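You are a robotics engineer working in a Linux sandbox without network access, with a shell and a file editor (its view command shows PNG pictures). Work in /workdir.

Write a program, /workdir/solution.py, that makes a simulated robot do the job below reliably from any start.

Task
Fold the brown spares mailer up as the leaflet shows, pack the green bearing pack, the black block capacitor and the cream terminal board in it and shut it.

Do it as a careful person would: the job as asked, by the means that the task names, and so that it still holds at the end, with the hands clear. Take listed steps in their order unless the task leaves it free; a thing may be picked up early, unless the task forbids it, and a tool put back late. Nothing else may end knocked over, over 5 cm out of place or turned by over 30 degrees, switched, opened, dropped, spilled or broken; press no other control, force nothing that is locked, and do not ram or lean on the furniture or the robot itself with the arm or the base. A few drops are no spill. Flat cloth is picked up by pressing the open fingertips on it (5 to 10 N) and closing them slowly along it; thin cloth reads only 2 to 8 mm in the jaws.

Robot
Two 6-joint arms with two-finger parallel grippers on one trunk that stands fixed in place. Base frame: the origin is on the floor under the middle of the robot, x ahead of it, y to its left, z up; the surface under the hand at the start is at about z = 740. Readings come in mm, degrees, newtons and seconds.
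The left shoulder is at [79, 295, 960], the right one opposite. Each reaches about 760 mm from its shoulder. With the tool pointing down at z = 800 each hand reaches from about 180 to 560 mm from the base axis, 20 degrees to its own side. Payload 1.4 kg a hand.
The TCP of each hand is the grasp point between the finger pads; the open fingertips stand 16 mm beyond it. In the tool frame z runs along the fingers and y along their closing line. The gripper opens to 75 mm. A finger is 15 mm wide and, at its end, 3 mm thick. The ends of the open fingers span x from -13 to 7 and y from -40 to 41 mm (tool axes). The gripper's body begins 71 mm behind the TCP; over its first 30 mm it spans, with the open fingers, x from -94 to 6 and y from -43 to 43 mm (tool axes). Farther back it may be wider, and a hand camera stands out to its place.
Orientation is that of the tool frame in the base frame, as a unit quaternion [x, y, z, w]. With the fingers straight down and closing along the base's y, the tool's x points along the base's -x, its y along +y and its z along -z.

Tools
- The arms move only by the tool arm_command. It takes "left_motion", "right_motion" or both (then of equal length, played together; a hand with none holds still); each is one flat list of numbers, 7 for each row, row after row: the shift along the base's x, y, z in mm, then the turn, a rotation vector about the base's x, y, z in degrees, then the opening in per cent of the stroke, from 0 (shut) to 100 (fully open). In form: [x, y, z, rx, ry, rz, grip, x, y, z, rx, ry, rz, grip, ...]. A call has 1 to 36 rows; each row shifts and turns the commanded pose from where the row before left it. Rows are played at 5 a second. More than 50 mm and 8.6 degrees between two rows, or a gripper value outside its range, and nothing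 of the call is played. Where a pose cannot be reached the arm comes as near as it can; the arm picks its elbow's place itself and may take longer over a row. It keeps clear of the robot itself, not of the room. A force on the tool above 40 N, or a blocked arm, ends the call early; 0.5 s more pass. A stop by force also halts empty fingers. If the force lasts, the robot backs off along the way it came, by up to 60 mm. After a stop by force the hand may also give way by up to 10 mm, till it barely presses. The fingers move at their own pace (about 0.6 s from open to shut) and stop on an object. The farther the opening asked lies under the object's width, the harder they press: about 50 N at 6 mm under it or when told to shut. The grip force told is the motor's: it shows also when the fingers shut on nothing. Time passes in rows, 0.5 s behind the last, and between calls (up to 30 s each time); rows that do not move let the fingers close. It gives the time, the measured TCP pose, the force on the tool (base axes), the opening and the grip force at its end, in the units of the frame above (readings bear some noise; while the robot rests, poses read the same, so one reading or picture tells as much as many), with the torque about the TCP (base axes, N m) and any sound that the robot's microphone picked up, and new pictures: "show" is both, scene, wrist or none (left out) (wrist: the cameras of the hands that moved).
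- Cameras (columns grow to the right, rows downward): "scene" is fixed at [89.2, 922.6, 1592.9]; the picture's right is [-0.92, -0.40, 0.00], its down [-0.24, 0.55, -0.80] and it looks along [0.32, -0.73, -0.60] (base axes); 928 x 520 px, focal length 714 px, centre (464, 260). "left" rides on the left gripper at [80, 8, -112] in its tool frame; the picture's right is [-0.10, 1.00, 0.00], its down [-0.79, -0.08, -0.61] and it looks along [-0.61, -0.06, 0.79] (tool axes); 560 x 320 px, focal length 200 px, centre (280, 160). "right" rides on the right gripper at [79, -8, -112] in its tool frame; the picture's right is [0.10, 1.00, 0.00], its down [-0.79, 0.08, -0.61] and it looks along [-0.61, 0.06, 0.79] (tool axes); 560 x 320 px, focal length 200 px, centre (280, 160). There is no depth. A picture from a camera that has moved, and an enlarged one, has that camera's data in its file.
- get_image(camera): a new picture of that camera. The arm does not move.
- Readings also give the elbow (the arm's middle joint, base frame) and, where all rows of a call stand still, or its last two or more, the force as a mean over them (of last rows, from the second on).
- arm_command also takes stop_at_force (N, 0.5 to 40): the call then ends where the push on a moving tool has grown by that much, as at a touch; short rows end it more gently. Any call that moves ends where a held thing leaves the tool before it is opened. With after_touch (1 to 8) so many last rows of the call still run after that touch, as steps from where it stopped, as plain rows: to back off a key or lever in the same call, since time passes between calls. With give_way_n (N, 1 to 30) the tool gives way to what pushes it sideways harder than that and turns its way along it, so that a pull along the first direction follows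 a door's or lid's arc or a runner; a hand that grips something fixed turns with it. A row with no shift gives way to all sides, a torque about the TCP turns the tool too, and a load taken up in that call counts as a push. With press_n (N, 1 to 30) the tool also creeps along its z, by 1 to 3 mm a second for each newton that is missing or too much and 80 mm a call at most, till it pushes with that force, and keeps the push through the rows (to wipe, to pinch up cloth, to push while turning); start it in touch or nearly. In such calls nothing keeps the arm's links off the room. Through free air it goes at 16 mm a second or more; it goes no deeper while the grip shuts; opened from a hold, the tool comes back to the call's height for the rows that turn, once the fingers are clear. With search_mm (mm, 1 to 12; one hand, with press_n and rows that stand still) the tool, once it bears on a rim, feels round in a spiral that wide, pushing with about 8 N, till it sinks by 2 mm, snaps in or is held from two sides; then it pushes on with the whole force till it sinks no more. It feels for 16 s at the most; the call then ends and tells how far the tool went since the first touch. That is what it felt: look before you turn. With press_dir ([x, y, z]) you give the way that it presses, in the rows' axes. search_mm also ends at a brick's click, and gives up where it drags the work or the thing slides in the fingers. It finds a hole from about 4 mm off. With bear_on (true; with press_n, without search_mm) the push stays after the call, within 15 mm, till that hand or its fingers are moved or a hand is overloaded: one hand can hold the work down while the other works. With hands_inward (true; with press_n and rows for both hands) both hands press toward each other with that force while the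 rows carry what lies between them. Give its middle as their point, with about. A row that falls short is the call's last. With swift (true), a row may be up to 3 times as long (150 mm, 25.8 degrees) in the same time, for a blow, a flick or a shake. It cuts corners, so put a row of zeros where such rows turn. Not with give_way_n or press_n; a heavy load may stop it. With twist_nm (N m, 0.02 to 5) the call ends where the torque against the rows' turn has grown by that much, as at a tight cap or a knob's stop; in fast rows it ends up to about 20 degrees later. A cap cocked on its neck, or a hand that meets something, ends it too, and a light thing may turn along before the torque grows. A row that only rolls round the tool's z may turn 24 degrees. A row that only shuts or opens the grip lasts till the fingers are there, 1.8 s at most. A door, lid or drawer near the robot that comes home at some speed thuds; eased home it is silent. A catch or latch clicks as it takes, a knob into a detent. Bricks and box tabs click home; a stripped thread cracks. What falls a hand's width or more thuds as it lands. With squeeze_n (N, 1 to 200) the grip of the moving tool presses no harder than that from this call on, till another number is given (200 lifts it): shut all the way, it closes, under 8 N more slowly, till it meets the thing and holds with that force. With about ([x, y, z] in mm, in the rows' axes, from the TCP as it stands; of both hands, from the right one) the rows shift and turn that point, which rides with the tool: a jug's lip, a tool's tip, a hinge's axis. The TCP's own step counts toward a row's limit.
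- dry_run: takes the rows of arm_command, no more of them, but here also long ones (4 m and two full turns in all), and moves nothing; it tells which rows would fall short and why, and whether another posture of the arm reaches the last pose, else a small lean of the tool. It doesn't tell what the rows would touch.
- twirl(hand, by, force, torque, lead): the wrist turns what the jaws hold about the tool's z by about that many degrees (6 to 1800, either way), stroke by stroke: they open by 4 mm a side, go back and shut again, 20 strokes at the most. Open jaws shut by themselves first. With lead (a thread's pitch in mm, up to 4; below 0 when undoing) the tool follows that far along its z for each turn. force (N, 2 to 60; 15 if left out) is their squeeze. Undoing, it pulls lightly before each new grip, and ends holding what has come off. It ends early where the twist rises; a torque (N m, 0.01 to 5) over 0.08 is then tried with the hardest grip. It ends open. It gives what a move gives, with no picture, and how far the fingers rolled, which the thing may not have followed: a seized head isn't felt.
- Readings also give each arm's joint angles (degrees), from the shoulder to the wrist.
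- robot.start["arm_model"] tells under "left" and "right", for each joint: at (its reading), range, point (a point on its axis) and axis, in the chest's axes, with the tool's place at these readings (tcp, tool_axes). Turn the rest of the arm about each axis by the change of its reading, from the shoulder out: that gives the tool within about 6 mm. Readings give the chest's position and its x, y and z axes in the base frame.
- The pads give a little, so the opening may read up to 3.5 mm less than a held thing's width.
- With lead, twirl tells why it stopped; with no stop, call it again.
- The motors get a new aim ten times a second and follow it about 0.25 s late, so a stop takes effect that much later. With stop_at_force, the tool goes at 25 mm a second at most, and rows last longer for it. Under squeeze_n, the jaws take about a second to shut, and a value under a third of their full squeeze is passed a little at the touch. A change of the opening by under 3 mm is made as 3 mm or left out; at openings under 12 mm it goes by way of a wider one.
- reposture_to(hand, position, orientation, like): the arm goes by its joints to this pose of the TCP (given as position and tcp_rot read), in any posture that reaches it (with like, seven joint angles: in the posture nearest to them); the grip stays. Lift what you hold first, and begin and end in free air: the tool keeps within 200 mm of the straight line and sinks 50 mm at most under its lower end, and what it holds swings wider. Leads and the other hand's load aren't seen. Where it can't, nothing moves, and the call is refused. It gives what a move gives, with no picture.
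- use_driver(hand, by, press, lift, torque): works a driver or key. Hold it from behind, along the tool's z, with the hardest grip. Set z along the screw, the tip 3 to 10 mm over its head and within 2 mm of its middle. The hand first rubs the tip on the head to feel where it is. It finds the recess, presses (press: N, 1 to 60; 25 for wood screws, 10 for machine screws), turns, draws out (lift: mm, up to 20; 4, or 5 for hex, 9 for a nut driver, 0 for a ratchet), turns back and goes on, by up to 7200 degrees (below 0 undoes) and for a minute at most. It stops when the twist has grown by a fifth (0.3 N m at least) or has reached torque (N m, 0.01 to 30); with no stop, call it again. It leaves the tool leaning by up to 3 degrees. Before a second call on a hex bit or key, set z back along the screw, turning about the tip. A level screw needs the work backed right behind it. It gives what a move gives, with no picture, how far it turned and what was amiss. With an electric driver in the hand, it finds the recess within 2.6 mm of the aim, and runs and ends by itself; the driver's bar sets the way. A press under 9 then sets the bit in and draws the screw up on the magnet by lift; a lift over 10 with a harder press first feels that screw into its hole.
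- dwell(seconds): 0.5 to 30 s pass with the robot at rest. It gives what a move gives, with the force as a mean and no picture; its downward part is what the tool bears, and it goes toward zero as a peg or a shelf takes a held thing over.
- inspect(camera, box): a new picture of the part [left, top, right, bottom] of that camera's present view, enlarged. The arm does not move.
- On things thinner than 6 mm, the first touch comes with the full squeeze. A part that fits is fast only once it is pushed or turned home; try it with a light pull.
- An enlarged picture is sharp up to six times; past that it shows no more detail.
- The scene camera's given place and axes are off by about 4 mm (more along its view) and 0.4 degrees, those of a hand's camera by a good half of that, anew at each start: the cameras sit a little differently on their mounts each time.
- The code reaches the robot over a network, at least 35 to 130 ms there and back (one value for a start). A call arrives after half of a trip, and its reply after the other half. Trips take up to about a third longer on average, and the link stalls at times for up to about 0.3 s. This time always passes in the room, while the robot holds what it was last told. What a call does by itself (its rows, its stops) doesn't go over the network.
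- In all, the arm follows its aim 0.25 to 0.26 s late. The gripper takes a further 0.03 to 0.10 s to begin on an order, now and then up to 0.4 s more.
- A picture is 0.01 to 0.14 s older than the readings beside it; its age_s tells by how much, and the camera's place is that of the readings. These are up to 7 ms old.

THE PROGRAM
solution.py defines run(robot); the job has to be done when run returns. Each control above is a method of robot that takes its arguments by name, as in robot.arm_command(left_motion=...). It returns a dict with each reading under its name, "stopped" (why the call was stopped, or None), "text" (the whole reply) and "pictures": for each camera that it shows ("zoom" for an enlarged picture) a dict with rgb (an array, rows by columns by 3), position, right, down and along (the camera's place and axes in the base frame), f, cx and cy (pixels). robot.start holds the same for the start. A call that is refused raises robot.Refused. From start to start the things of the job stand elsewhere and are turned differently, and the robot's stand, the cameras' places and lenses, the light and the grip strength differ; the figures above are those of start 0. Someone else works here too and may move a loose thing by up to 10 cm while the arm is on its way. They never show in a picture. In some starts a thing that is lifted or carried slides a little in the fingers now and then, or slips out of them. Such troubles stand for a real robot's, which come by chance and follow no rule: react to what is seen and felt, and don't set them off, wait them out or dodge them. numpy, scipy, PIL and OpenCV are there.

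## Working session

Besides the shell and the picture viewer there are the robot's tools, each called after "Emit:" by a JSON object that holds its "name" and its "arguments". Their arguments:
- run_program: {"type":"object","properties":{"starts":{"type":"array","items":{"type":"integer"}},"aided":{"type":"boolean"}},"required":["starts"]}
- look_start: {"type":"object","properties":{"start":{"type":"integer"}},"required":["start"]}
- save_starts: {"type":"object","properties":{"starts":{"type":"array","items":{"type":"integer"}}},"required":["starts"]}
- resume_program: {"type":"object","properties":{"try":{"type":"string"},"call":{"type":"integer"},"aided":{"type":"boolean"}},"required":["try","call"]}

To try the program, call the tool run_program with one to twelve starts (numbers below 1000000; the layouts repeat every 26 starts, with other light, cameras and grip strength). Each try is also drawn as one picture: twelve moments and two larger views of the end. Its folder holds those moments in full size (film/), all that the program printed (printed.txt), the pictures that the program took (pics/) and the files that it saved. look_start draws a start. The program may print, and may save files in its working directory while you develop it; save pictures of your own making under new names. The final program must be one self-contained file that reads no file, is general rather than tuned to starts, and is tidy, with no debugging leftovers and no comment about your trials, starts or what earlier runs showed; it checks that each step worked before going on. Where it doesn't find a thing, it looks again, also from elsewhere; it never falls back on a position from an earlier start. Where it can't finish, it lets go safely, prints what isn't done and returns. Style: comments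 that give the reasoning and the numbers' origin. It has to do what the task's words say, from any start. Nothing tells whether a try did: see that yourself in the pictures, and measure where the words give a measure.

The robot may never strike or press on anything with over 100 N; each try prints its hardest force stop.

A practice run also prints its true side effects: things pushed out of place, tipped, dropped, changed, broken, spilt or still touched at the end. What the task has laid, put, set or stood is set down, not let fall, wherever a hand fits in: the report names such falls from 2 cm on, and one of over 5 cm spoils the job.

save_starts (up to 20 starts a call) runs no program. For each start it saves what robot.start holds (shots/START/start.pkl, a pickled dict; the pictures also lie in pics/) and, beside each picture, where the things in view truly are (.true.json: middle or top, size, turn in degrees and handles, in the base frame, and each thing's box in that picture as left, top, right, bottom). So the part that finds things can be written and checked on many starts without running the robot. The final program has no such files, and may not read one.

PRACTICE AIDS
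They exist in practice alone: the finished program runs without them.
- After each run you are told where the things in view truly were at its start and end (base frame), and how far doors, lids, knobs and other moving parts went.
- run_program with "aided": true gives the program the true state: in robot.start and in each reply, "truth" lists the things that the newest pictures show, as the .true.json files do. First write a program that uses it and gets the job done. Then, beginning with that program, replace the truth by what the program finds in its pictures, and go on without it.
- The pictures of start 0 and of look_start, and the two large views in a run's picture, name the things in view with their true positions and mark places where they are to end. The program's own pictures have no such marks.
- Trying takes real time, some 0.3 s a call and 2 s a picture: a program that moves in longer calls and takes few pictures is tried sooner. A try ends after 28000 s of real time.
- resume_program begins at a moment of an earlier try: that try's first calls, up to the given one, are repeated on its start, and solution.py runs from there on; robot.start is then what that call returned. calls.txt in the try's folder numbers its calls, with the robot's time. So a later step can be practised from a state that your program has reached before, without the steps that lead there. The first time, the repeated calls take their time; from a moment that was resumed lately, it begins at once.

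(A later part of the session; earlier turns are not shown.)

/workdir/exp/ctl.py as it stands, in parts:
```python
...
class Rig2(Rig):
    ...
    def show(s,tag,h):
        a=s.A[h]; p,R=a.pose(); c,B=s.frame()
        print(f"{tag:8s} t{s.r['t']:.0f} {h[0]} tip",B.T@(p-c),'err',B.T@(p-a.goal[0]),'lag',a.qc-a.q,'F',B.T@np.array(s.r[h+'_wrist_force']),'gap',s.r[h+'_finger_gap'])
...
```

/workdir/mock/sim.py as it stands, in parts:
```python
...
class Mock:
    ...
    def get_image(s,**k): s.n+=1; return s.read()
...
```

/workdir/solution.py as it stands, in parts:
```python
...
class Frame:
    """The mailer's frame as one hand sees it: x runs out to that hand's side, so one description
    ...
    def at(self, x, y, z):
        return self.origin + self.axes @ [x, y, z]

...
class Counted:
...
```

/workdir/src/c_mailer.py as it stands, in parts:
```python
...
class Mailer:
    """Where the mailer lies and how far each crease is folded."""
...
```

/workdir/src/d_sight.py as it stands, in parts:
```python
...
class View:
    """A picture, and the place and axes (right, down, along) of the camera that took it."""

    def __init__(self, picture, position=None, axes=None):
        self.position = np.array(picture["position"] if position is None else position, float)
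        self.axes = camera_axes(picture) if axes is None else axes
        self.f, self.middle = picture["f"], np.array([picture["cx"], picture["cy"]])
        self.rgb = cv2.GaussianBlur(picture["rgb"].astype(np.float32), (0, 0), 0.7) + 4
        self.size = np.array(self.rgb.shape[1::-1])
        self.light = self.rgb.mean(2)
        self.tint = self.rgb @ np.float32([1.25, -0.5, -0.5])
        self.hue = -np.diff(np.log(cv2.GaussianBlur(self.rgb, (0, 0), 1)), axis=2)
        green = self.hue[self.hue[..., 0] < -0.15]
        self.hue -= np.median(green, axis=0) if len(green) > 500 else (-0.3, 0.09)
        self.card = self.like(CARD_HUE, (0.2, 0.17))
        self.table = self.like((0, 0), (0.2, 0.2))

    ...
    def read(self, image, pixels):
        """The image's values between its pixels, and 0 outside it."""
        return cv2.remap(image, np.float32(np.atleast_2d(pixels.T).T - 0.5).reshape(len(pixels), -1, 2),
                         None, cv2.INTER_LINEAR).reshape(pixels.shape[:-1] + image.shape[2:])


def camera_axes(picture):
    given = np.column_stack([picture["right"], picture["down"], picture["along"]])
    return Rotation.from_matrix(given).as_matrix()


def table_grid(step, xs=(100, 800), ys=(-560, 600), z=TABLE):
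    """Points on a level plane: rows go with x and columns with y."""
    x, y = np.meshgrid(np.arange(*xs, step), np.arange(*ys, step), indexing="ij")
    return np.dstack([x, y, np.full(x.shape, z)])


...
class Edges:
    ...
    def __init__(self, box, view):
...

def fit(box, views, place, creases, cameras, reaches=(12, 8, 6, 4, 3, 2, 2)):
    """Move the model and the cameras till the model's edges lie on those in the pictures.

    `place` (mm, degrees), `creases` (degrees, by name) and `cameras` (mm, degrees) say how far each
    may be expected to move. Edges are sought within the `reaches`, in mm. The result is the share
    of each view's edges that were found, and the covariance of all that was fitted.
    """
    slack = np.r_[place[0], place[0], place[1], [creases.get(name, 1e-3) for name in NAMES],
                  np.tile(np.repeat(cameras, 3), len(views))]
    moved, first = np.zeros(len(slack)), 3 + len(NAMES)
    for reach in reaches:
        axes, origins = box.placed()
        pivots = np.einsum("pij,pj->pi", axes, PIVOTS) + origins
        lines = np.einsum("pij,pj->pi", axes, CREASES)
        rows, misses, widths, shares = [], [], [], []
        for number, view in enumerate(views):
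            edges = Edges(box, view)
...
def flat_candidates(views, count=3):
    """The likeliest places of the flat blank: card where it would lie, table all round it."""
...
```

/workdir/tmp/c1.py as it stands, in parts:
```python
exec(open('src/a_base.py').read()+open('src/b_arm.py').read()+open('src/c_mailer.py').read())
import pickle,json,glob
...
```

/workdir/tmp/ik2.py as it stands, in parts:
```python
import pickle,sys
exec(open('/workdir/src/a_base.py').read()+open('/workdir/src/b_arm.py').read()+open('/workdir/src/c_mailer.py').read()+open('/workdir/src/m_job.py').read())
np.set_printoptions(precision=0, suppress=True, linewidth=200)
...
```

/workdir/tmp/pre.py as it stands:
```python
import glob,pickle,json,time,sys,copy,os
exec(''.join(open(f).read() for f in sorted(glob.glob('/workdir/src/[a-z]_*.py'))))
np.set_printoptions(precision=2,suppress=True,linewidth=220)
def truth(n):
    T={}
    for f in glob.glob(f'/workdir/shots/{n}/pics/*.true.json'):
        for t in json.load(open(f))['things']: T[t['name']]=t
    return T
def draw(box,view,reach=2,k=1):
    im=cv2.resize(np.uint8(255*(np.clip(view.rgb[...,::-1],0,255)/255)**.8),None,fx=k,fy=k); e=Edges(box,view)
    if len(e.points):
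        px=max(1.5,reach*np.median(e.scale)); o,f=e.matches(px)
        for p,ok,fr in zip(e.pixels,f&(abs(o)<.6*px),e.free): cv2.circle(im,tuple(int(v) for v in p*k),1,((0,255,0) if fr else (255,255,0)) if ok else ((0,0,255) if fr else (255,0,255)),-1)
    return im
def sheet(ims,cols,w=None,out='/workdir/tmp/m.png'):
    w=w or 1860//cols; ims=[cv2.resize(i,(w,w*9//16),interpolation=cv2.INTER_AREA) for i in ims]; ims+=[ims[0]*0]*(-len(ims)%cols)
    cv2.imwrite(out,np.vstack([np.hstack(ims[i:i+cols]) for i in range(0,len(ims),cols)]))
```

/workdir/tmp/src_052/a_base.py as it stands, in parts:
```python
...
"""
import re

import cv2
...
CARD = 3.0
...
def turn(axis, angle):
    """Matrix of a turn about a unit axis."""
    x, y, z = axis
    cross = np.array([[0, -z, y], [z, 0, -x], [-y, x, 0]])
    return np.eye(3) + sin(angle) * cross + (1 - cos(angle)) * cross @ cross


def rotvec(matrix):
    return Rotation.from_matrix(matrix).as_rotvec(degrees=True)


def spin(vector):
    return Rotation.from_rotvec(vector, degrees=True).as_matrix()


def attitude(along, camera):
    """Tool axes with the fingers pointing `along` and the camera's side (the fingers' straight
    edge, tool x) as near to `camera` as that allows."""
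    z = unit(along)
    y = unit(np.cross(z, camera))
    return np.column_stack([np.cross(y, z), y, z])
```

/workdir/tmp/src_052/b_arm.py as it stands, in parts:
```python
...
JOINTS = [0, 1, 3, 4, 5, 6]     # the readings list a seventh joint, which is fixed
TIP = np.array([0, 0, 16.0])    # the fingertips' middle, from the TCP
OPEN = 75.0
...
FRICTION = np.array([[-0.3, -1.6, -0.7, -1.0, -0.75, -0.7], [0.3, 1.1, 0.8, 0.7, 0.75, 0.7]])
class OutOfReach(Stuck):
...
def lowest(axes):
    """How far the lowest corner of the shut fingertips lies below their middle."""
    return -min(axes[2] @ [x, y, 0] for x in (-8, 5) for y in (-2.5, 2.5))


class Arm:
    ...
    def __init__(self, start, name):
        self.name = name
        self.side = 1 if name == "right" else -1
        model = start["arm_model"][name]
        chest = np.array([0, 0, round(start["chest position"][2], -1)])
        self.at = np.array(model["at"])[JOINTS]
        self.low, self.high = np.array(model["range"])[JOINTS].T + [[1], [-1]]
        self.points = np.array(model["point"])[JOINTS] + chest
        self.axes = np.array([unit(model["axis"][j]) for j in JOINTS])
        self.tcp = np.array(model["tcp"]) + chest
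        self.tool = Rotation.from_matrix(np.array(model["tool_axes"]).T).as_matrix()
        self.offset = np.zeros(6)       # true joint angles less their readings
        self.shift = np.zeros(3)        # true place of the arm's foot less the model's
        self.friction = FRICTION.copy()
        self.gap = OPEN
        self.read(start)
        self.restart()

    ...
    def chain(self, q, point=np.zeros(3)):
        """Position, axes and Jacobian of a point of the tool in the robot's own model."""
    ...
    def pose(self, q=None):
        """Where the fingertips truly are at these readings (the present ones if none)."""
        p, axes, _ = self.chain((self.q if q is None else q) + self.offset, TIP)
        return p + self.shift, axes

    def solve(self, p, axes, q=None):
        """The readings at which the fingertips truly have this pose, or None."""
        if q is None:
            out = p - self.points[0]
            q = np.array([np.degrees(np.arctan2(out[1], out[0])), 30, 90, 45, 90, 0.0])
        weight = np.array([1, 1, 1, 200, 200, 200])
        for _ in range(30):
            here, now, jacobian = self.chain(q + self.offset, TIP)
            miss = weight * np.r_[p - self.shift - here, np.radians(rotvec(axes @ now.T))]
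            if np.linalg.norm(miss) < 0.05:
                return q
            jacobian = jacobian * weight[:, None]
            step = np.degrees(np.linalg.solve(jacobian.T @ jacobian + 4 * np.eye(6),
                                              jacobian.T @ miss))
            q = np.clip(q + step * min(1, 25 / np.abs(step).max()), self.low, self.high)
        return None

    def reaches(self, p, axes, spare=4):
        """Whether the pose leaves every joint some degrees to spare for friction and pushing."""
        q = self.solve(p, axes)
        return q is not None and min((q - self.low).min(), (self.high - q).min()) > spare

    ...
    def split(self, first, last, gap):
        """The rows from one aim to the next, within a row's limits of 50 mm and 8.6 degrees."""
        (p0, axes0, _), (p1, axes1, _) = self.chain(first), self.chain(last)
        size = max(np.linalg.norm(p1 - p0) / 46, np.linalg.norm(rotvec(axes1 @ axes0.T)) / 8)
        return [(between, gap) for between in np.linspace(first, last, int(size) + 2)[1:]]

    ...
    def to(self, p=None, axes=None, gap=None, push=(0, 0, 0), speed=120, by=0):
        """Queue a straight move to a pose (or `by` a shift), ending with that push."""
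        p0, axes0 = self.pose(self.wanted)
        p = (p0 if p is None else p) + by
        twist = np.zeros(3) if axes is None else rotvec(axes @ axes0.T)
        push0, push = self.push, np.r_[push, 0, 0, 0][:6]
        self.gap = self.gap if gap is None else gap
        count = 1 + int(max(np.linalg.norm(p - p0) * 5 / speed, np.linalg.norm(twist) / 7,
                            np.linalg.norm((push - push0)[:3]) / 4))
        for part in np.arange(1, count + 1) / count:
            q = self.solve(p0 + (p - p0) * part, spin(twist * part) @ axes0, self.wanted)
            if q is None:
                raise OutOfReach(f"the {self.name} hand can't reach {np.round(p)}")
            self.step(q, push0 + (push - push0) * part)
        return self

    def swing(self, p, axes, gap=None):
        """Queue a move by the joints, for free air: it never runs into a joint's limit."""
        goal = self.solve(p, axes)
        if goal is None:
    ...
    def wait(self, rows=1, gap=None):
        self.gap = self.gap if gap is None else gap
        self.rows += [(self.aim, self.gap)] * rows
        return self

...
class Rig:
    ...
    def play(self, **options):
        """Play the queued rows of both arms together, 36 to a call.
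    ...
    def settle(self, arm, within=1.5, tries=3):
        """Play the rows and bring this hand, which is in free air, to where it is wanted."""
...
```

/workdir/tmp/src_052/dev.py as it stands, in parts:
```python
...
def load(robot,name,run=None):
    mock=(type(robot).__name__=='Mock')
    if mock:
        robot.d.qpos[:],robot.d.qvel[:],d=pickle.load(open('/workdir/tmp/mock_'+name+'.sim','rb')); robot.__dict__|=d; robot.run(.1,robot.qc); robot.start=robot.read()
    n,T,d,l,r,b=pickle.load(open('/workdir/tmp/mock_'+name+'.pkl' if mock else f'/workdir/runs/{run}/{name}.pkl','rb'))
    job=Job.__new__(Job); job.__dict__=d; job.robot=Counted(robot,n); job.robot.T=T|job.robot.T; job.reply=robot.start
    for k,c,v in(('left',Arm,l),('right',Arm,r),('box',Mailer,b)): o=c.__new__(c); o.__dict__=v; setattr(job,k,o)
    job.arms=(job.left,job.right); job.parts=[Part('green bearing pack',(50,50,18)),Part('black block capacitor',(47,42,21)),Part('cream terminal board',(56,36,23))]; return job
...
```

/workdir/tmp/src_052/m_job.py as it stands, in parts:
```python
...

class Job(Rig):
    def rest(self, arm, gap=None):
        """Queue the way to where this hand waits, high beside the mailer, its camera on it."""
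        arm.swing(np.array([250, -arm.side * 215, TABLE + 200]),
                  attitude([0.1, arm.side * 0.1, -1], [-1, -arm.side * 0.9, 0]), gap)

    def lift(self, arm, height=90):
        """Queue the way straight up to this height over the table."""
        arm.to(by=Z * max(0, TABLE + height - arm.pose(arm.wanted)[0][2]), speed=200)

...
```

```bash
cd /workdir; python3 - <<'E'
s=open('src/b_arm.py').read()
s=s.replace('''        self.friction = FRICTION.copy()
''','''        self.mount = np.zeros(6)        # true place and turn of the camera, in its own axes
        self.friction = FRICTION.copy()
''')
s=s.replace('''    def solve(self, p, axes, q=None):''','''    def camera(self, picture, q=None):
        """The true place and axes of this hand's camera for a picture taken at these readings."""
        told, told_axes, _ = self.chain(self.q if q is None else q, TIP)
        p, axes = self.pose(q)
        moved = axes @ told_axes.T
        axes = moved @ camera_axes(picture)
        return (p + moved @ (picture["position"] - told) + axes @ self.mount[:3],
                axes @ spin(self.mount[3:]))

    def solve(self, p, axes, q=None):''')
s=s.replace('''            raise OutOfReach(f"the {self.name} hand can't reach {np.round(p)}")
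        self.gap = self.gap if gap is None else gap
        p0, axes0 = self.pose(self.wanted)
        count = 1 + int(max(np.linalg.norm(p - p0) / 40''','''            raise OutOfReach(f"the {self.name} hand can't reach {np.round(p)}")
        return self.posture(goal, gap)

    def posture(self, goal, gap=None):
        self.gap = self.gap if gap is None else gap
        (p0, axes0), (p, axes) = self.pose(self.wanted), self.pose(np.array(goal))
        count = 1 + int(max(np.linalg.norm(p - p0) / 40''')
open('src/b_arm.py','w').write(s)
s=open('src/d_sight.py').read()
a=s.index('def camera_axes'); b=s.index('def table_grid')
fn=s[a:b]; s=s[:a]+s[b:]
s=s.replace('''    def __init__(self, picture, position=None, axes=None):
        self.position = np.array(picture["position"] if position is None else position, float)
        self.axes = camera_axes(picture) if axes is None else axes
''','''    def __init__(self, picture, position, axes, slack):
        self.position, self.axes = np.array(position, float), axes
        self.slack = slack      # how far off these may be, in mm and degrees
''').replace("def fit(box, views, place, creases, cameras, reaches","def fit(box, views, place, creases, reaches").replace("np.tile(np.repeat(cameras, 3), len(views))]","np.repeat([view.slack for view in views], 3)]")
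s=s.replace('''`place` (mm, degrees), `creases` (degrees, by name) and `cameras` (mm, degrees) say how far each
    may be expected to move.''','''`place` (mm, degrees) and `creases` (degrees, by name) say how far each may be expected to
    move.''')
open('src/d_sight.py','w').write(s)
s=open('src/a_base.py').read()
s=s.replace("import re\n","import copy\nimport re\n").rstrip()+'\n\n\n'+fn.rstrip()+'\n'
open('src/a_base.py','w').write(s)
s=open('src/m_job.py').read()
a=s.index('    def rest(self'); b=s.index('    def lift(self')
s=s[:a]+s[b:]; s=s.replace('class Job(Rig):','class Job(Watch):')
open('src/m_job.py','w').write(s)
E
cat > src/f_watch.py <<'E'

# Joint readings, the same for both arms. At REST a hand waits high beside the mailer and its camera
# has all of it in view. The SURVEY postures keep each hand to its own side, 75 mm over the table or
# more, and were chosen so that together they best pin down the errors of the working postures.
REST = (16, -9, 98, 76, 77, -37)
SURVEY = [REST, (54, -11, 124, 67, 117, -80), (-2, 49, 65, 73, 55, -93), (-1, 29, 97, 76, 50, -91),
          (46, -3, 150, -7, 119, -56), (54, -15, 144, 35, 140, -8), (12, 51, 78, 76, 54, 47),
          (18, 37, 98, 58, 60, 59), (-28, 18, 123, 25, 29, 93), REST, (12, 15, 138, -15, 53, -33),
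          (14, 12, 136, 4, 43, -45), REST]
FIXED = (1e-3, 1e-3)
WIDE = (30, 22, 16, 12, 8, 6, 4, 3, 2, 2)


class Watch(Rig):
    """What the cameras tell: the arms' errors, and where the mailer and the parts are."""

    def rest(self, arm, gap=OPEN):
        arm.posture(REST, gap)

    def sight_blank(self, view, guesses):
        """Fit this view's camera to the flat blank. Gives the blank's place that did it, the moved
        view and the covariance of its camera, or None if under 90 of the rim's 230 points show."""
        best = (90, None)
        for box in guesses:
            moved = copy.copy(view)
            (found,), covariance = fit(box, [moved], FIXED, {}, WIDE)
            if found > best[0]:
                best = found, (box, moved, covariance[-6:, -6:])
        print('   sight', best[0])
        return best[1]

    def adjust_arm(self, arm, shots):
        """Find the joints' offsets, the foot's shift and the camera's mount that bring the camera
        to where each picture of the blank shows it to have been. Gives the worst misfit."""
        def misfits(values):
            arm.offset, arm.shift, arm.mount = np.split(values, [6, 9])
            for q, picture, position, axes, weight in shots:
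                p, now = arm.camera(picture, q)
                yield weight @ np.r_[axes.T @ (p - position), rotvec(axes.T @ now)]

        spread = np.repeat([3, 15, 2.5, 0.3], [6, 3, 3, 3])     # the sizes that the task tells of
        values = least_squares(lambda v: np.concatenate([*misfits(v), v / spread]),
                               np.r_[arm.offset, arm.shift, arm.mount], loss="soft_l1",
                               f_scale=2, x_scale="jac", max_nfev=12).x
        return [np.linalg.norm(misfit) for misfit in misfits(values)]

    def calibrate(self):
        """The flat blank is the target: its die-cut is known and it lies on the table. The scene
        camera says where, and both arms are then brought to agree with that."""
        for arm in self.arms:
            self.rest(arm)
        self.play(show="scene")
        picture = self.reply["pictures"]["scene"]
        view = View(picture, picture["position"], camera_axes(picture), (6, 0.5))
        self.box, *_ = self.sight_blank(view, flat_candidates([view]))
        fit(self.box, [view], (30, 5), {}, WIDE)
        shots = {arm: [] for arm in self.arms}
        self.log = []
        for posture in SURVEY:
            for arm in self.arms:
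                arm.posture(posture).wait(2)
            self.play(show="wrist")
            self.log.append(self.reply)
            for arm in self.arms:
                picture = self.reply["pictures"][arm.name]
                view = View(picture, *arm.camera(picture), (30, 5))
                seen = self.sight_blank(view, [self.box]) or self.sight_blank(view, flat_candidates([view]))
                if seen:
                    box, view, covariance = seen
                    back = turn(Z, self.box.yaw - box.yaw)
                    position = [*self.box.centre, 0] + back @ (view.position - [*box.centre, 0])
                    # Play in the joints adds some 0.1 degree and 0.4 mm to each picture's error.
                    weight = np.linalg.cholesky(np.linalg.inv(
                        covariance + np.diag(np.repeat([0.4, 0.1], 3) ** 2))).T
                    shots[arm].append((arm.q, picture, position, back @ view.axes, weight))
                    misfits = self.adjust_arm(arm, shots[arm])
                    if posture is SURVEY[-1]: print(arm.name, np.array(misfits), arm.offset, arm.shift, arm.mount)
E
cat > t/a.py <<'E'
def run(robot):
    job=Job(Counted(robot)); job.calibrate(); t=job.robot.T['brown spares mailer']
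    print('box',job.box.centre,job.box.yaw,'true',t['centre'],t['yaw'])
    D=dict(start=robot.start,log=job.log,cal={a.name:(a.offset,a.shift,a.mount) for a in job.arms},box=(job.box.centre,job.box.yaw))
    D['zoom']={c:robot.inspect(camera=c,box=b)['pictures']['zoom'] for c,b in(('left',[130,0,430,190]),('right',[130,0,430,190]),('scene',[250,120,700,440]))}
    D['scene']=robot.get_image(camera='scene')['pictures']['scene']; D['T']=job.robot.T; D['hold']=[]
    for p,al,c in (((330,-330,900),(0,0,-1),(-1,-.3,0)),((420,-150,830),(.3,.6,-1),(-1,0,0)),((380,-120,830),(.5,.2,-1),(0,-1,0))):
        for a in job.arms: m=np.array([1,a.side,1]); a.swing(p*m,attitude(al*m,c*m)).wait(2)
        job.play(show='wrist'); D['hold'].append(job.reply)
    for a in job.arms: job.rest(a)
    f=Frame(job.box.centre,job.box.yaw)
    for a in job.arms:
        for al,c in(((.3,.3,-1),(-1,-.5,0)),((.45,.7,-1),(0,-1,0))):
            m=np.array([1,a.side,1]); ax=attitude(al*m,c*m); p=f.at(0,0,CARD)+lowest(ax)*Z
            if not(a.reaches(p,ax) and a.reaches(p+60*Z,ax)): continue
            a.swing(p+60*Z,ax,0).to(p+8*Z); job.settle(a,2); a.to(p-2*Z,speed=30).to(push=-4*Z).wait(2); job.play(show='wrist'); D['hold'].append(job.reply)
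            print('touch',a.name,a.pose()[0]-p); a.to().to(p+70*Z)
        job.rest(a); job.play()
    pickle.dump(D,open('D.pkl','wb'))
E
./b.sh t/a.py; python3 -c "exec(open('solution.py').read())"
```

```text
(no output)
```

Emit:
{"name": "run_program", "arguments": {"starts": [18,0,3,6], "aided": true}}

```text
start 18: the program ran to its end; ended at 121 s after 40 calls; force stops 0; side effects: none; picture: runs/053_start18/film.png
truly, at the start (base frame, mm): brown spares mailer middle [469.0, -72.0, 741.0], turned -87.0 degrees; green bearing pack middle [523.0, 262.0, 749.0], turned -70.0 degrees; brown spares mailer inside top [473.0, -72.0, 743.0], turned -87.0 degrees; black block capacitor middle [696.0, 104.0, 750.0], turned 13.0 degrees; cream terminal board middle [407.0, -386.0, 751.0], turned -152.0 degrees; brown spares mailer right front ear middle [391.0, -186.0, 741.0], turned to -0.0 degrees (shut 90.0, open 0.0); brown spares mailer front wall middle [384.0, -76.0, 741.0], turned to 0.0 degrees (shut 90.0, open 0.0); brown spares mailer right outer wall middle [475.0, -189.0, 741.0], turned to -0.0 degrees (shut 90.0, open 0.0); brown spares mailer left front ear middle [380.0, 33.0, 741.0], turned to -0.0 degrees (shut 90.0, open 0.0); brown spares mailer right wall top middle [477.0, -222.0, 741.0], turned to 0.0 degrees (shut 90.0, open 0.0); brown spares mailer right inner wall middle [478.0, -254.0, 741.0], turned to 0.0 degrees (shut 90.0, open 0.0); brown spares mailer left outer wall middle [463.0, 45.0, 741.0], turned to -0.0 degrees (shut 90.0, open 0.0); brown spares mailer right back ear middle [559.0, -178.0, 741.0], turned to 0.0 degrees (shut 90.0, open 0.0); brown spares mailer back wall middle [555.0, -68.0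, 741.0], turned to -0.0 degrees (shut 90.0, open 0.0); brown spares mailer left wall top middle [462.0, 78.0, 741.0], turned to 0.0 degrees (shut 90.0, open 0.0); brown spares mailer left inner wall middle [460.0, 109.0, 741.0], turned to 0.0 degrees (shut 90.0, open 0.0)
truly, at the end (base frame, mm): brown spares mailer middle [469.0, -72.0, 741.0], turned -87.0 degrees; green bearing pack middle [523.0, 262.0, 749.0], turned -70.0 degrees; brown spares mailer inside top [473.0, -72.0, 743.0], turned -87.0 degrees; black block capacitor middle [696.0, 104.0, 750.0], turned 13.0 degrees; cream terminal board middle [407.0, -386.0, 751.0], turned -152.0 degrees; brown spares mailer right front ear middle [391.0, -186.0, 742.0], turned to 0.0 degrees (shut 90.0, open 0.0); brown spares mailer front wall middle [384.0, -76.0, 742.0], turned to 0.0 degrees (shut 90.0, open 0.0); brown spares mailer right wall top middle [477.0, -222.0, 742.0], turned to -0.0 degrees (shut 90.0, open 0.0); brown spares mailer right outer wall middle [475.0, -190.0, 742.0], turned to 0.0 degrees (shut 90.0, open 0.0); brown spares mailer right inner wall middle [478.0, -254.0, 742.0], turned to -0.0 degrees (shut 90.0, open 0.0); brown spares mailer left inner wall middle [460.0, 109.0, 742.0], turned to -0.0 degrees (shut 90.0, open 0.0); brown spares mailer left front ear middle [380.0, 33.0, 742.0], turned to 0.0 degrees (shut 90.0, open 0.0); brown spares mailer left wall top middle [462.0, 78.0, 742.0], turned to -0.0 degrees (shut 90.0, open 0.0); brown spares mailer left outer wall middle [463.0, 45.0, 742.0], turned to 0.0 degrees (shut 90.0, open 0.0); brown spares mailer right back ear middle [559.0, -178.0, 742.0], turned to 0.0 degrees (shut 90.0, open 0.0); brown spares mailer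 back wall middle [555.0, -68.0, 742.0], turned to 0.0 degrees (shut 90.0, open 0.0)
truly, parts that move: brown spares mailer right front ear turns from 90 (shut) to 0 (open) degrees: -0 at the start, -0 to -0 on the way, 0 at the end; brown spares mailer front wall turns from 90 (shut) to 0 (open) degrees: 0 at the start, 0 to 0 on the way, 0 at the end; brown spares mailer right outer wall turns from 90 (shut) to 0 (open) degrees: -0 at the start, -0 to -0 on the way, 0 at the end; brown spares mailer left front ear turns from 90 (shut) to 0 (open) degrees: -0 at the start, -0 to -0 on the way, 0 at the end; brown spares mailer right wall top turns from 90 (shut) to 0 (open) degrees: 0 at the start, 0 to 0 on the way, -0 at the end; brown spares mailer right inner wall turns from 90 (shut) to 0 (open) degrees: 0 at the start, 0 to 0 on the way, -0 at the end; brown spares mailer left outer wall turns from 90 (shut) to 0 (open) degrees: -0 at the start, -0 to -0 on the way, 0 at the end; brown spares mailer right back ear turns from 90 (shut) to 0 (open) degrees: 0 at the start, 0 to 0 on the way, 0 at the end
   sight 230
   sight 213
left [0.4] [ 2.2 -1.7 -0.9 -2.7  2.4 -0.7] [ -7.2 -17.1 -10.7] [-0.4 -0.1  0.4  0.   0.   0. ]
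   sight 197
right [0.1] [-0.7  0.7  0.6  1.1  0.5 -0.2] [ 1.8 -5.9  3.1] [-0.1  0.  -0.1  0.   0.   0. ]
   sight 198
   sight 181
   sight 166
   sight 195
   sight 190
   sight 141
   sight 190
   sight 175
   sight 142
   sight 160
   sight 192
   sight 122
   sight 188
   sight 129
   sight 115
   sight 209
   sight 210
left [2.3 5.  3.6 7.8 5.4 3.  6.7 4.8 7.6 3.6] [-0.5 -0.2  0.8 -5.4  1.4 -3.4] [-22.1 -19.    2.6] [-0.5  1.   3.5 -0.  -0.   0. ]
   sight 203
right [3.9 2.9 4.5 4.2 4.6 3.3 4.3 4.3 5.7 2.8] [-0.6 -0.8  1.   1.7  0.1  0.1] [10.2 -4.9 -3.9] [-1.2  0.9 -6.2  0.3  0.   0.1]
   sight 173
   sight 157
   sight 172
   sight 123
   sight 210
left [2.  5.5 3.2 7.8 5.4 3.  8.1 5.9 6.2 3.3 4.3 3.9 3.3] [-0.4 -0.1  1.  -5.7  1.3 -3.3] [-21.2 -19.    3.2] [-0.2  1.9  2.5  0.1 -0.1 -0. ]
   sight 205
right [3.2 2.8 5.3 5.  4.9 3.3 4.9 5.  4.3 1.9 4.2 4.  1.8] [-0.5 -0.8  1.4  1.4  0.1  0.2] [11.  -4.6 -2.6] [-0.9  1.  -6.8  0.3  0.1  0.1]
box [467.  -79.8] -87.12629875796078 true [469.0, -72.0, 741.0] -87.0
touch left [-0.7  0.3  2.7]
touch left [-0.   0.8  2.6]
touch right [-0.7 -0.2 -1. ]
touch right [ 1.6 -2.4 -1.2]

start 0: the program ran to its end; ended at 119 s after 38 calls; force stops 0; side effects: none; picture: runs/053_start0/film.png
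truly, at the start (base frame, mm): brown spares mailer middle [395.0, -4.0, 742.0], turned -66.0 degrees; green bearing pack middle [532.0, 241.0, 749.0], turned 15.0 degrees; brown spares mailer inside top [399.0, -2.0, 743.0], turned -66.0 degrees; black block capacitor middle [444.0, 214.0, 750.0], turned 22.0 degrees; cream terminal board middle [334.0, -248.0, 751.0], turned -71.0 degrees; brown spares mailer left inner wall middle [322.0, 162.0, 742.0], turned to -0.0 degrees (shut 90.0, open 0.0); brown spares mailer front wall middle [317.0, -38.0, 742.0], turned to -0.0 degrees (shut 90.0, open 0.0); brown spares mailer right front ear middle [362.0, -138.0, 742.0], turned to -0.0 degrees (shut 90.0, open 0.0); brown spares mailer left wall top middle [334.0, 133.0, 742.0], turned to -0.0 degrees (shut 90.0, open 0.0); brown spares mailer left outer wall middle [347.0, 104.0, 742.0], turned to -0.0 degrees (shut 90.0, open 0.0); brown spares mailer left back ear middle [428.0, 131.0, 742.0], turned to -0.0 degrees (shut 90.0, open 0.0); brown spares mailer right outer wall middle [443.0, -111.0, 742.0], turned to -0.0 degrees (shut 90.0, open 0.0); brown spares mailer right wall top middle [456.0, -141.0, 742.0], turned to -0.0 degrees (shut 90.0, open 0.0); brown spares mailer left front ear middle [274.0, 63.0, 742.0], turned to -0.0 degrees (shut 90.0, open 0.0); brown spares mailer right inner wall middle [468.0, -170.0, 742.0], turned to -0.0 degrees (shut 90.0, open 0.0); brown spares mailer left lid wing middle [511.0, 155.0, 742.0], turned to -0.0 degrees (shut 90.0, open 0.0)
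truly, at the end (base frame, mm): brown spares mailer middle [395.0, -4.0, 741.0], turned -66.0 degrees; green bearing pack middle [532.0, 241.0, 749.0], turned 15.0 degrees; brown spares mailer inside top [399.0, -2.0, 743.0], turned -66.0 degrees; black block capacitor middle [444.0, 214.0, 750.0], turned 22.0 degrees; cream terminal board middle [334.0, -248.0, 751.0], turned -71.0 degrees; brown spares mailer left inner wall middle [322.0, 162.0, 742.0], turned to -0.0 degrees (shut 90.0, open 0.0); brown spares mailer left wall top middle [334.0, 133.0, 742.0], turned to -0.0 degrees (shut 90.0, open 0.0); brown spares mailer right front ear middle [362.0, -138.0, 742.0], turned to 0.0 degrees (shut 90.0, open 0.0); brown spares mailer left outer wall middle [347.0, 104.0, 742.0], turned to 0.0 degrees (shut 90.0, open 0.0); brown spares mailer left front ear middle [274.0, 63.0, 742.0], turned to 0.0 degrees (shut 90.0, open 0.0); brown spares mailer left back ear middle [428.0, 131.0, 742.0], turned to 0.0 degrees (shut 90.0, open 0.0); brown spares mailer right wall top middle [456.0, -141.0, 742.0], turned to -0.0 degrees (shut 90.0, open 0.0); brown spares mailer right inner wall middle [468.0, -170.0, 742.0], turned to -0.0 degrees (shut 90.0, open 0.0); brown spares mailer front wall middle [317.0, -38.0, 742.0], turned to 0.0 degrees (shut 90.0, open 0.0); brown spares mailer right outer wall middle [443.0, -111.0, 742.0], turned to 0.0 degrees (shut 90.0, open 0.0); brown spares mailer left lid wing middle [511.0, 155.0, 742.0], turned to 0.0 degrees (shut 90.0, open 0.0)
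truly, parts that move: brown spares mailer left inner wall turns from 90 (shut) to 0 (open) degrees: -0 at the start, -0 to -0 on the way, -0 at the end; brown spares mailer front wall turns from 90 (shut) to 0 (open) degrees: -0 at the start, -0 to -0 on the way, 0 at the end; brown spares mailer right front ear turns from 90 (shut) to 0 (open) degrees: -0 at the start, -0 to -0 on the way, 0 at the end; brown spares mailer left wall top turns from 90 (shut) to 0 (open) degrees: -0 at the start, -0 to -0 on the way, -0 at the end; brown spares mailer left outer wall turns from 90 (shut) to 0 (open) degrees: -0 at the start, -0 to -0 on the way, 0 at the end; brown spares mailer left back ear turns from 90 (shut) to 0 (open) degrees: -0 at the start, -0 to -0 on the way, 0 at the end; brown spares mailer right outer wall turns from 90 (shut) to 0 (open) degrees: -0 at the start, -0 to -0 on the way, 0 at the end; brown spares mailer right wall top turns from 90 (shut) to 0 (open) degrees: -0 at the start, -0 to -0 on the way, -0 at the end
   sight 159
   sight 225
left [0.1] [-0.8 -1.3 -0.1 -0.8  0.2  1.3] [-6.5 -3.  -5.7] [-0.2 -0.1  0.1 -0.   0.   0. ]
   sight 224
right [0.2] [-0.2 -2.4 -0.4 -1.5  1.2  1.2] [-11.4   8.3  -9.5] [ 0.4 -0.2  0.1 -0.  -0.  -0. ]
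   sight 187
   sight 189
   sight 194
   sight 183
   sight 208
   sight 192
   sight 196
   sight 182
   sight 179
   sight 169
   sight 179
   sight 154
   sight 177
   sight 147
   sight 201
   sight 148
   sight 222
left [1.6 3.4 1.4 3.9 3.9 2.1 4.7 4.2 7.1 2.5] [ 0.2 -0.5  0.7 -2.6  0.2  2.1] [-12.1   6.3   1. ] [-0.  -0.4  2.9  0.   0.1  0.1]
   sight 222
right [2.2 3.  2.8 4.4 3.4 2.5 4.3 4.1 5.9 2.3] [ 0.  -0.8  1.1 -4.8  1.3  1.4] [-22.4   7.4   2.3] [-1.9 -1.7 -2.7  0.1 -0.1  0. ]
   sight 170
   sight 175
   sight 137
   sight 166
   sight 218
left [1.7 3.3 1.6 4.9 4.1 2.5 5.4 5.1 5.6 2.2 3.9 2.3 1.9] [ 0.3 -0.4  0.8 -2.7  0.2  2.2] [-11.6   6.9   2.1] [-0.2 -0.2  3.   0.1  0.1  0. ]
   sight 223
right [2.2 3.1 3.4 4.6 3.5 3.  5.3 4.5 4.4 1.9 2.2 3.6 1.3] [ 0.1 -0.8  1.2 -4.8  1.3  1.5] [-21.5   7.5   1.8] [-2.1 -1.5 -3.9  0.1 -0.1  0. ]
box [389.6   0.6] -66.45519834144316 true [395.0, -4.0, 742.0] -66.0
touch left [-0.1 -1.2  1.1]
touch left [0.6 2.3 0.7]
touch right [0.6 0.3 0.1]
touch right [1.1 1.7 0.4]

start 3: the program ran to its end; ended at 119 s after 42 calls; force stops 0; side effects: none; picture: runs/053_start3/film.png
truly, at the start (base frame, mm): brown spares mailer middle [348.0, -19.0, 742.0], turned 146.0 degrees; green bearing pack middle [305.0, 221.0, 749.0], turned 139.0 degrees; brown spares mailer inside top [346.0, -22.0, 743.0], turned 146.0 degrees; black block capacitor middle [423.0, 243.0, 750.0], turned -169.0 degrees; cream terminal board middle [347.0, -373.0, 751.0], turned -84.0 degrees; brown spares mailer right front ear middle [303.0, 112.0, 742.0], turned to -0.0 degrees (shut 90.0, open 0.0); brown spares mailer right outer wall middle [250.0, 46.0, 742.0], turned to -0.0 degrees (shut 90.0, open 0.0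); brown spares mailer right wall top middle [223.0, 64.0, 742.0], turned to -0.0 degrees (shut 90.0, open 0.0); brown spares mailer right inner wall middle [197.0, 82.0, 742.0], turned to -0.0 degrees (shut 90.0, open 0.0); brown spares mailer front wall middle [395.0, 52.0, 742.0], turned to -0.0 degrees (shut 90.0, open 0.0); brown spares mailer back wall middle [300.0, -90.0, 742.0], turned to -0.1 degrees (shut 90.0, open 0.0); brown spares mailer lid middle [254.0, -160.0, 742.0], turned to -0.0 degrees (shut 90.0, open 0.0); brown spares mailer left lid wing middle [335.0, -215.0, 742.0], turned to -0.0 degrees (shut 90.0, open 0.0); brown spares mailer left back ear middle [393.0, -150.0, 742.0], turned to -0.0 degrees (shut 90.0, open 0.0); brown spares mailer tuck flap middle [210.0, -227.0, 742.0], turned to 0.0 degrees (shut 90.0, open 0.0); brown spares mailer right lid wing middle [172.0, -106.0, 742.0], turned to -0.0 degrees (shut 90.0, open 0.0)
truly, at the end (base frame, mm): brown spares mailer middle [348.0, -19.0, 742.0], turned 146.0 degrees; green bearing pack middle [305.0, 221.0, 749.0], turned 139.0 degrees; brown spares mailer inside top [346.0, -22.0, 743.0], turned 146.0 degrees; black block capacitor middle [423.0, 243.0, 750.0], turned -169.0 degrees; cream terminal board middle [347.0, -373.0, 751.0], turned -84.0 degrees; brown spares mailer left lid wing middle [335.0, -215.0, 742.0], turned to 0.0 degrees (shut 90.0, open 0.0); brown spares mailer lid middle [254.0, -160.0, 742.0], turned to -0.0 degrees (shut 90.0, open 0.0); brown spares mailer tuck flap middle [210.0, -227.0, 742.0], turned to 0.0 degrees (shut 90.0, open 0.0); brown spares mailer right front ear middle [303.0, 112.0, 742.0], turned to 0.0 degrees (shut 90.0, open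 0.0); brown spares mailer left back ear middle [393.0, -150.0, 742.0], turned to 0.0 degrees (shut 90.0, open 0.0); brown spares mailer back wall middle [300.0, -90.0, 742.0], turned to 0.0 degrees (shut 90.0, open 0.0); brown spares mailer right inner wall middle [197.0, 82.0, 742.0], turned to -0.0 degrees (shut 90.0, open 0.0); brown spares mailer right wall top middle [223.0, 64.0, 742.0], turned to -0.0 degrees (shut 90.0, open 0.0); brown spares mailer right lid wing middle [172.0, -106.0, 742.0], turned to -0.0 degrees (shut 90.0, open 0.0); brown spares mailer right outer wall middle [250.0, 46.0, 742.0], turned to 0.0 degrees (shut 90.0, open 0.0); brown spares mailer front wall middle [395.0, 52.0, 742.0], turned to 0.0 degrees (shut 90.0, open 0.0)
truly, parts that move: brown spares mailer right front ear turns from 90 (shut) to 0 (open) degrees: -0 at the start, -0 to -0 on the way, 0 at the end; brown spares mailer right outer wall turns from 90 (shut) to 0 (open) degrees: -0 at the start, -0 to -0 on the way, 0 at the end; brown spares mailer right wall top turns from 90 (shut) to 0 (open) degrees: -0 at the start, -0 to -0 on the way, -0 at the end; brown spares mailer right inner wall turns from 90 (shut) to 0 (open) degrees: -0 at the start, -0 to -0 on the way, -0 at the end; brown spares mailer front wall turns from 90 (shut) to 0 (open) degrees: -0 at the start, -0 to -0 on the way, 0 at the end; brown spares mailer back wall turns from 90 (shut) to 0 (open) degrees: -0.1 at the start, -0.1 to 0 on the way, 0 at the end; brown spares mailer lid turns from 90 (shut) to 0 (open) degrees: -0 at the start, -0 to -0 on the way, -0 at the end; brown spares mailer left lid wing turns from 90 (shut) to 0 (open) degrees: -0 at the start, -0 to -0 on the way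, 0 at the end
   sight 150
   sight 90
   sight 152
left [0.3] [-0.3  4.3  1.4  2.5 -0.7  1.1] [10.7 -2.9  7. ] [ 0.2  0.3  0.   0.  -0.  -0. ]
   sight 133
right [0.2] [-0.6 -0.3  0.2 -0.   0.2  1.9] [-4.4  7.1 -1.9] [ 0.2  0.   0.1  0.  -0.   0. ]
   sight 146
   sight 140
   sight 156
   sight 176
   sight 148
   sight 141
   sight 107
   sight 110
   sight 90
   sight 90
   sight 112
   sight 122
   sight 100
   sight 112
   sight 90
   sight 90
   sight 150
   sight 147
   sight 145
left [3.  4.  4.6 4.8 4.6 2.8 3.9 3.5 2.4] [-1.  -1.1  1.9  7.2 -0.8  0.8] [ 33.7  -6.9 -10. ] [-0.1  1.5  4.5 -0.1  0.   0. ]
   sight 134
right [2.6 3.5 1.6 5.4 2.4 2.3 4.5 3.9 2.9] [-0.3 -0.3  0.6 -0.7 -0.5  2.2] [-1.5 -2.7 -2. ] [ 1.4  1.6  1.5  0.4 -0.  -0.1]
   sight 90
   sight 90
   sight 90
   sight 110
   sight 93
   sight 119
   sight 151
left [2.8 3.8 5.8 4.4 4.1 3.2 4.2 2.9 2.3 9.7 2.1] [-0.9 -1.   1.7  7.5 -0.8  0.8] [ 34.4  -7.1 -11.6] [ 0.4  1.1  3.6 -0.2  0.  -0. ]
   sight 135
right [2.7 3.3 2.6 5.1 2.  2.8 5.3 3.4 3.  4.2 3.7 2.7] [-0.3 -0.2  0.7 -1.  -0.5  2.3] [-1.1 -3.  -0.5] [ 1.3  2.7  1.6  0.6  0.  -0. ]
box [347.7 -21.7] 146.40013350091763 true [348.0, -19.0, 742.0] 146.0
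touch left [-2.1 -0.2 -3.6]
touch left [-2.3  0.2 -3.1]
touch right [-0.8 -0.4 -1.5]
touch right [-2.4 -1.8 -1.3]

start 6: the program ran to its end; ended at 119 s after 38 calls; force stops 0; side effects: none; picture: runs/053_start6/film.png
truly, at the start (base frame, mm): brown spares mailer middle [523.0, 24.0, 742.0], turned 159.0 degrees; green bearing pack middle [461.0, 350.0, 749.0], turned -74.0 degrees; brown spares mailer inside top [521.0, 21.0, 743.0], turned 159.0 degrees; black block capacitor middle [563.0, 289.0, 750.0], turned 106.0 degrees; cream terminal board middle [535.0, -274.0, 751.0], turned -119.0 degrees; brown spares mailer right lid wing middle [369.0, -98.0, 742.0], turned to -0.0 degrees (shut 90.0, open 0.0); brown spares mailer right back ear middle [390.0, -14.0, 742.0], turned to -0.0 degrees (shut 90.0, open 0.0); brown spares mailer right inner wall middle [353.0, 91.0, 742.0], turned to -0.0 degrees (shut 90.0, open 0.0); brown spares mailer right wall top middle [383.0, 79.0, 742.0], turned to -0.0 degrees (shut 90.0, open 0.0); brown spares mailer right outer wall middle [413.0, 67.0, 742.0], turned to -0.0 degrees (shut 90.0, open 0.0); brown spares mailer lid middle [460.0, -133.0, 742.0], turned to -0.0 degrees (shut 90.0, open 0.0); brown spares mailer back wall middle [491.0, -55.0, 742.0], turned to -0.1 degrees (shut 90.0, open 0.0); brown spares mailer tuck flap middle [431.0, -208.0, 742.0], turned to 0.0 degrees (shut 90.0, open 0.0); brown spares mailer right front ear middle [451.0, 143.0, 742.0], turned to -0.0 degrees (shut 90.0, open 0.0); brown spares mailer left lid wing middle [552.0, -170.0, 742.0], turned to -0.0 degrees (shut 90.0, open 0.0); brown spares mailer front wall middle [554.0, 104.0,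 742.0], turned to -0.0 degrees (shut 90.0, open 0.0)
truly, at the end (base frame, mm): brown spares mailer middle [523.0, 24.0, 741.0], turned 159.0 degrees; green bearing pack middle [461.0, 350.0, 749.0], turned -74.0 degrees; brown spares mailer inside top [521.0, 21.0, 743.0], turned 159.0 degrees; black block capacitor middle [563.0, 289.0, 750.0], turned 106.0 degrees; cream terminal board middle [535.0, -274.0, 751.0], turned -119.0 degrees; brown spares mailer tuck flap middle [431.0, -208.0, 742.0], turned to 0.0 degrees (shut 90.0, open 0.0); brown spares mailer right inner wall middle [353.0, 91.0, 742.0], turned to -0.0 degrees (shut 90.0, open 0.0); brown spares mailer right lid wing middle [369.0, -98.0, 742.0], turned to -0.0 degrees (shut 90.0, open 0.0); brown spares mailer right wall top middle [383.0, 79.0, 742.0], turned to -0.0 degrees (shut 90.0, open 0.0); brown spares mailer right front ear middle [451.0, 143.0, 742.0], turned to 0.0 degrees (shut 90.0, open 0.0); brown spares mailer lid middle [461.0, -133.0, 742.0], turned to 0.0 degrees (shut 90.0, open 0.0); brown spares mailer right outer wall middle [413.0, 67.0, 742.0], turned to 0.0 degrees (shut 90.0, open 0.0); brown spares mailer right back ear middle [390.0, -14.0, 742.0], turned to 0.0 degrees (shut 90.0, open 0.0); brown spares mailer back wall middle [491.0, -55.0, 742.0], turned to 0.0 degrees (shut 90.0, open 0.0); brown spares mailer left lid wing middle [552.0, -170.0, 742.0], turned to -0.0 degrees (shut 90.0, open 0.0); brown spares mailer front wall middle [554.0, 104.0, 742.0], turned to 0.0 degrees (shut 90.0, open 0.0)
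truly, parts that move: brown spares mailer right lid wing turns from 90 (shut) to 0 (open) degrees: -0 at the start, -0 to -0 on the way, -0 at the end; brown spares mailer right back ear turns from 90 (shut) to 0 (open) degrees: -0 at the start, -0 to -0 on the way, 0 at the end; brown spares mailer right inner wall turns from 90 (shut) to 0 (open) degrees: -0 at the start, -0 to -0 on the way, -0 at the end; brown spares mailer right wall top turns from 90 (shut) to 0 (open) degrees: -0 at the start, -0 to -0 on the way, -0 at the end; brown spares mailer right outer wall turns from 90 (shut) to 0 (open) degrees: -0 at the start, -0 to -0 on the way, 0 at the end; brown spares mailer lid turns from 90 (shut) to 0 (open) degrees: -0 at the start, -0 to -0 on the way, 0 at the end; brown spares mailer back wall turns from 90 (shut) to 0 (open) degrees: -0.1 at the start, -0.1 to 0 on the way, 0 at the end; brown spares mailer tuck flap turns from 90 (shut) to 0 (open) degrees: 0 at the start, 0 to 0 on the way, 0 at the end
   sight 189
   sight 208
left [0.1] [ 1.1 -0.2  0.3  0.5  2.6 -1.8] [-2.2  1.3  0.6] [-0.  -0.  -0.1  0.  -0.   0. ]
   sight 205
right [0.2] [-0.7 -0.3 -0.1 -0.1  1.6  2.9] [-4.8 14.9 -0.4] [ 0.3  0.1  0.2  0.  -0.   0. ]
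   sight 196
   sight 180
   sight 174
   sight 185
   sight 184
   sight 190
   sight 208
   sight 167
   sight 160
   sight 156
   sight 162
   sight 159
   sight 179
   sight 166
   sight 134
   sight 183
   sight 211
left [1.4 3.7 3.1 3.9 4.2 2.9 4.4 2.4 2.5 2.2] [ 0.9 -0.7  1.  -0.1  2.6 -2. ] [-2.1  1.4 -2. ] [-1.8  2.7 -1.6  0.1 -0.1 -0. ]
   sight 207
right [2.4 2.7 4.8 3.8 3.3 3.6 5.2 4.1 4.8 3.2] [ 0.2 -0.7  0.9 -0.8  2.2  3.9] [-6.5  9.4 -1.3] [ 0.5  5.8  0.7 -0.2 -0.2 -0.1]
   sight 165
   sight 146
   sight 167
   sight 138
   sight 208
left [1.1 4.  2.6 4.6 4.8 2.8 5.  1.8 2.8 1.8 5.  4.4 1.6] [ 0.9 -0.5  1.4 -0.6  2.7 -1.9] [-1.5  1.2  0.5] [-2.1  3.8 -2.4  0.2 -0.2 -0. ]
   sight 204
right [1.9 2.5 5.  4.9 3.4 3.4 6.1 4.7 3.9 2.6 5.  2.7 2.1] [ 0.2 -0.5  1.  -0.9  2.2  4. ] [-6.4  9.3 -0.1] [ 0.6  6.   0.7 -0.1 -0.2 -0.1]
box [515.   30.8] 158.32805528874445 true [523.0, 24.0, 742.0] 159.0
touch left [-2.5  0.2 -1.8]
touch left [-0.6 -1.3 -1.1]
touch right [-1.2  0.1 -0. ]
touch right [0.2 1.5 0.6]
```

```bash
cd /workdir
cat > tmp/k1.py <<'E'
exec(open('/workdir/tmp/pre.py').read())
OUT={}
for d in sorted(glob.glob('runs/*/D.pkl')):
    if int(d[5:8])<53: continue
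    D=pickle.load(open(d,'rb'))
    class R: start=D['start']
    job=Job(R); box=Mailer(*D['box']); key=d.split('/')[1]
    for a in job.arms:
        a.offset,a.shift,a.mount=D['cal'][a.name]; S=[]; prev=np.array(D['start'][a.name+'_joint angles'])[JOINTS]
        for i,r in enumerate(D['log']+D['hold']):
            a.read(r); way=np.sign(a.q-prev); prev=a.q
            if a.name not in r['pictures']: continue
            pic=r['pictures'][a.name]; v=View(pic,*a.camera(pic),(10,2)); (n,),cov=fit(box,[v],FIXED,{},(8,6,4,3,2,2,2))
            touch=r[a.name+'_finger_gap']<20
            S.append(dict(q=a.q,pic={k:pic[k] for k in pic if k!='rgb'},p=v.position,C=v.axes,cov=cov[-6:,-6:],n=n,way=way,touch=touch,hold=i>=len(D['log'])))
        OUT[key,a.name]=(S,a)
        print(key,a.name,[(int(s['n'])) for s in S]); print('   sd',np.median([np.sqrt(np.diag(s['cov'])) for s in S],0))
pickle.dump({k:(S,a.__dict__) for k,(S,a) in OUT.items()},open('tmp/K.pkl','wb'))
print({k:(v['rgb'].shape,v['f']) for k,v in D['zoom'].items()})
E
OMP_NUM_THREADS=1 timeout 500 python3 tmp/k1.py
```

```text
053_start0 left [225, 187, 196, 207, 196, 179, 179, 177, 202, 223, 170, 137, 218, 172, 144, 163, 101, 0]
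   sd [1.17 1.02 0.75 0.15 0.17 0.12]
053_start0 right [225, 188, 183, 194, 182, 170, 155, 148, 147, 222, 174, 166, 223, 152, 140, 159, 106, 97]
   sd [1.27 1.18 1.   0.18 0.19 0.13]
053_start18 left [214, 197, 164, 190, 192, 140, 192, 189, 116, 210, 172, 173, 211, 118, 154, 192, 115, 0]
   sd [1.39 1.53 1.39 0.16 0.18 0.14]
053_start18 right [194, 180, 197, 140, 173, 159, 116, 129, 210, 205, 156, 123, 204, 143, 161, 142, 107, 110]
   sd [1.56 1.76 1.25 0.25 0.21 0.13]
053_start3 left [152, 145, 157, 147, 107, 61, 121, 112, 149, 144, 127, 135, 150, 109, 77, 147, 86, 76]
   sd [1.93 1.63 1.43 0.27 0.25 0.16]
053_start3 right [133, 144, 176, 138, 109, 111, 99, 82, 150, 133, 109, 119, 136, 106, 86, 108, 81, 73]
   sd [1.54 1.5  0.94 0.26 0.25 0.14]
053_start6 left [208, 196, 173, 186, 207, 160, 163, 179, 135, 210, 165, 168, 208, 148, 155, 192, 104, 0]
   sd [1.44 1.33 1.33 0.16 0.19 0.13]
053_start6 right [204, 181, 185, 188, 167, 153, 156, 166, 182, 208, 147, 139, 206, 168, 133, 151, 87, 79]
   sd [1.27 1.07 0.92 0.18 0.19 0.12]
{'left': ((320, 560, 3), 336.8), 'right': ((320, 560, 3), 336.8), 'scene': ((520, 928, 3), 939.3)}
```

```bash
cd /workdir; cat > tmp/q.py <<'E'
exec(open('/workdir/tmp/pre.py').read())
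ims=[]
for d in ('053_start18','053_start3'):
    D=pickle.load(open(f'runs/{d}/D.pkl','rb'))
    class R: start=D['start']
    job=Job(R); box=Mailer(*D['box'])
    for a in job.arms[:1]:
        a.offset,a.shift,a.mount=D['cal'][a.name]
        L=[r for r in D['log']+D['hold'] if a.name in r['pictures']]
        for r in [L[i] for i in (0,3,6,8,16,17)]:
            a.read(r); pic=r['pictures'][a.name]; v=View(pic,*a.camera(pic),(10,2)); fit(box,[v],FIXED,{},(8,6,4,3,2,2,2)); ims.append(draw(box,v,k=2))
sheet(ims,3)
E
OMP_NUM_THREADS=1 python3 tmp/q.py
```

```text
(no output)
```

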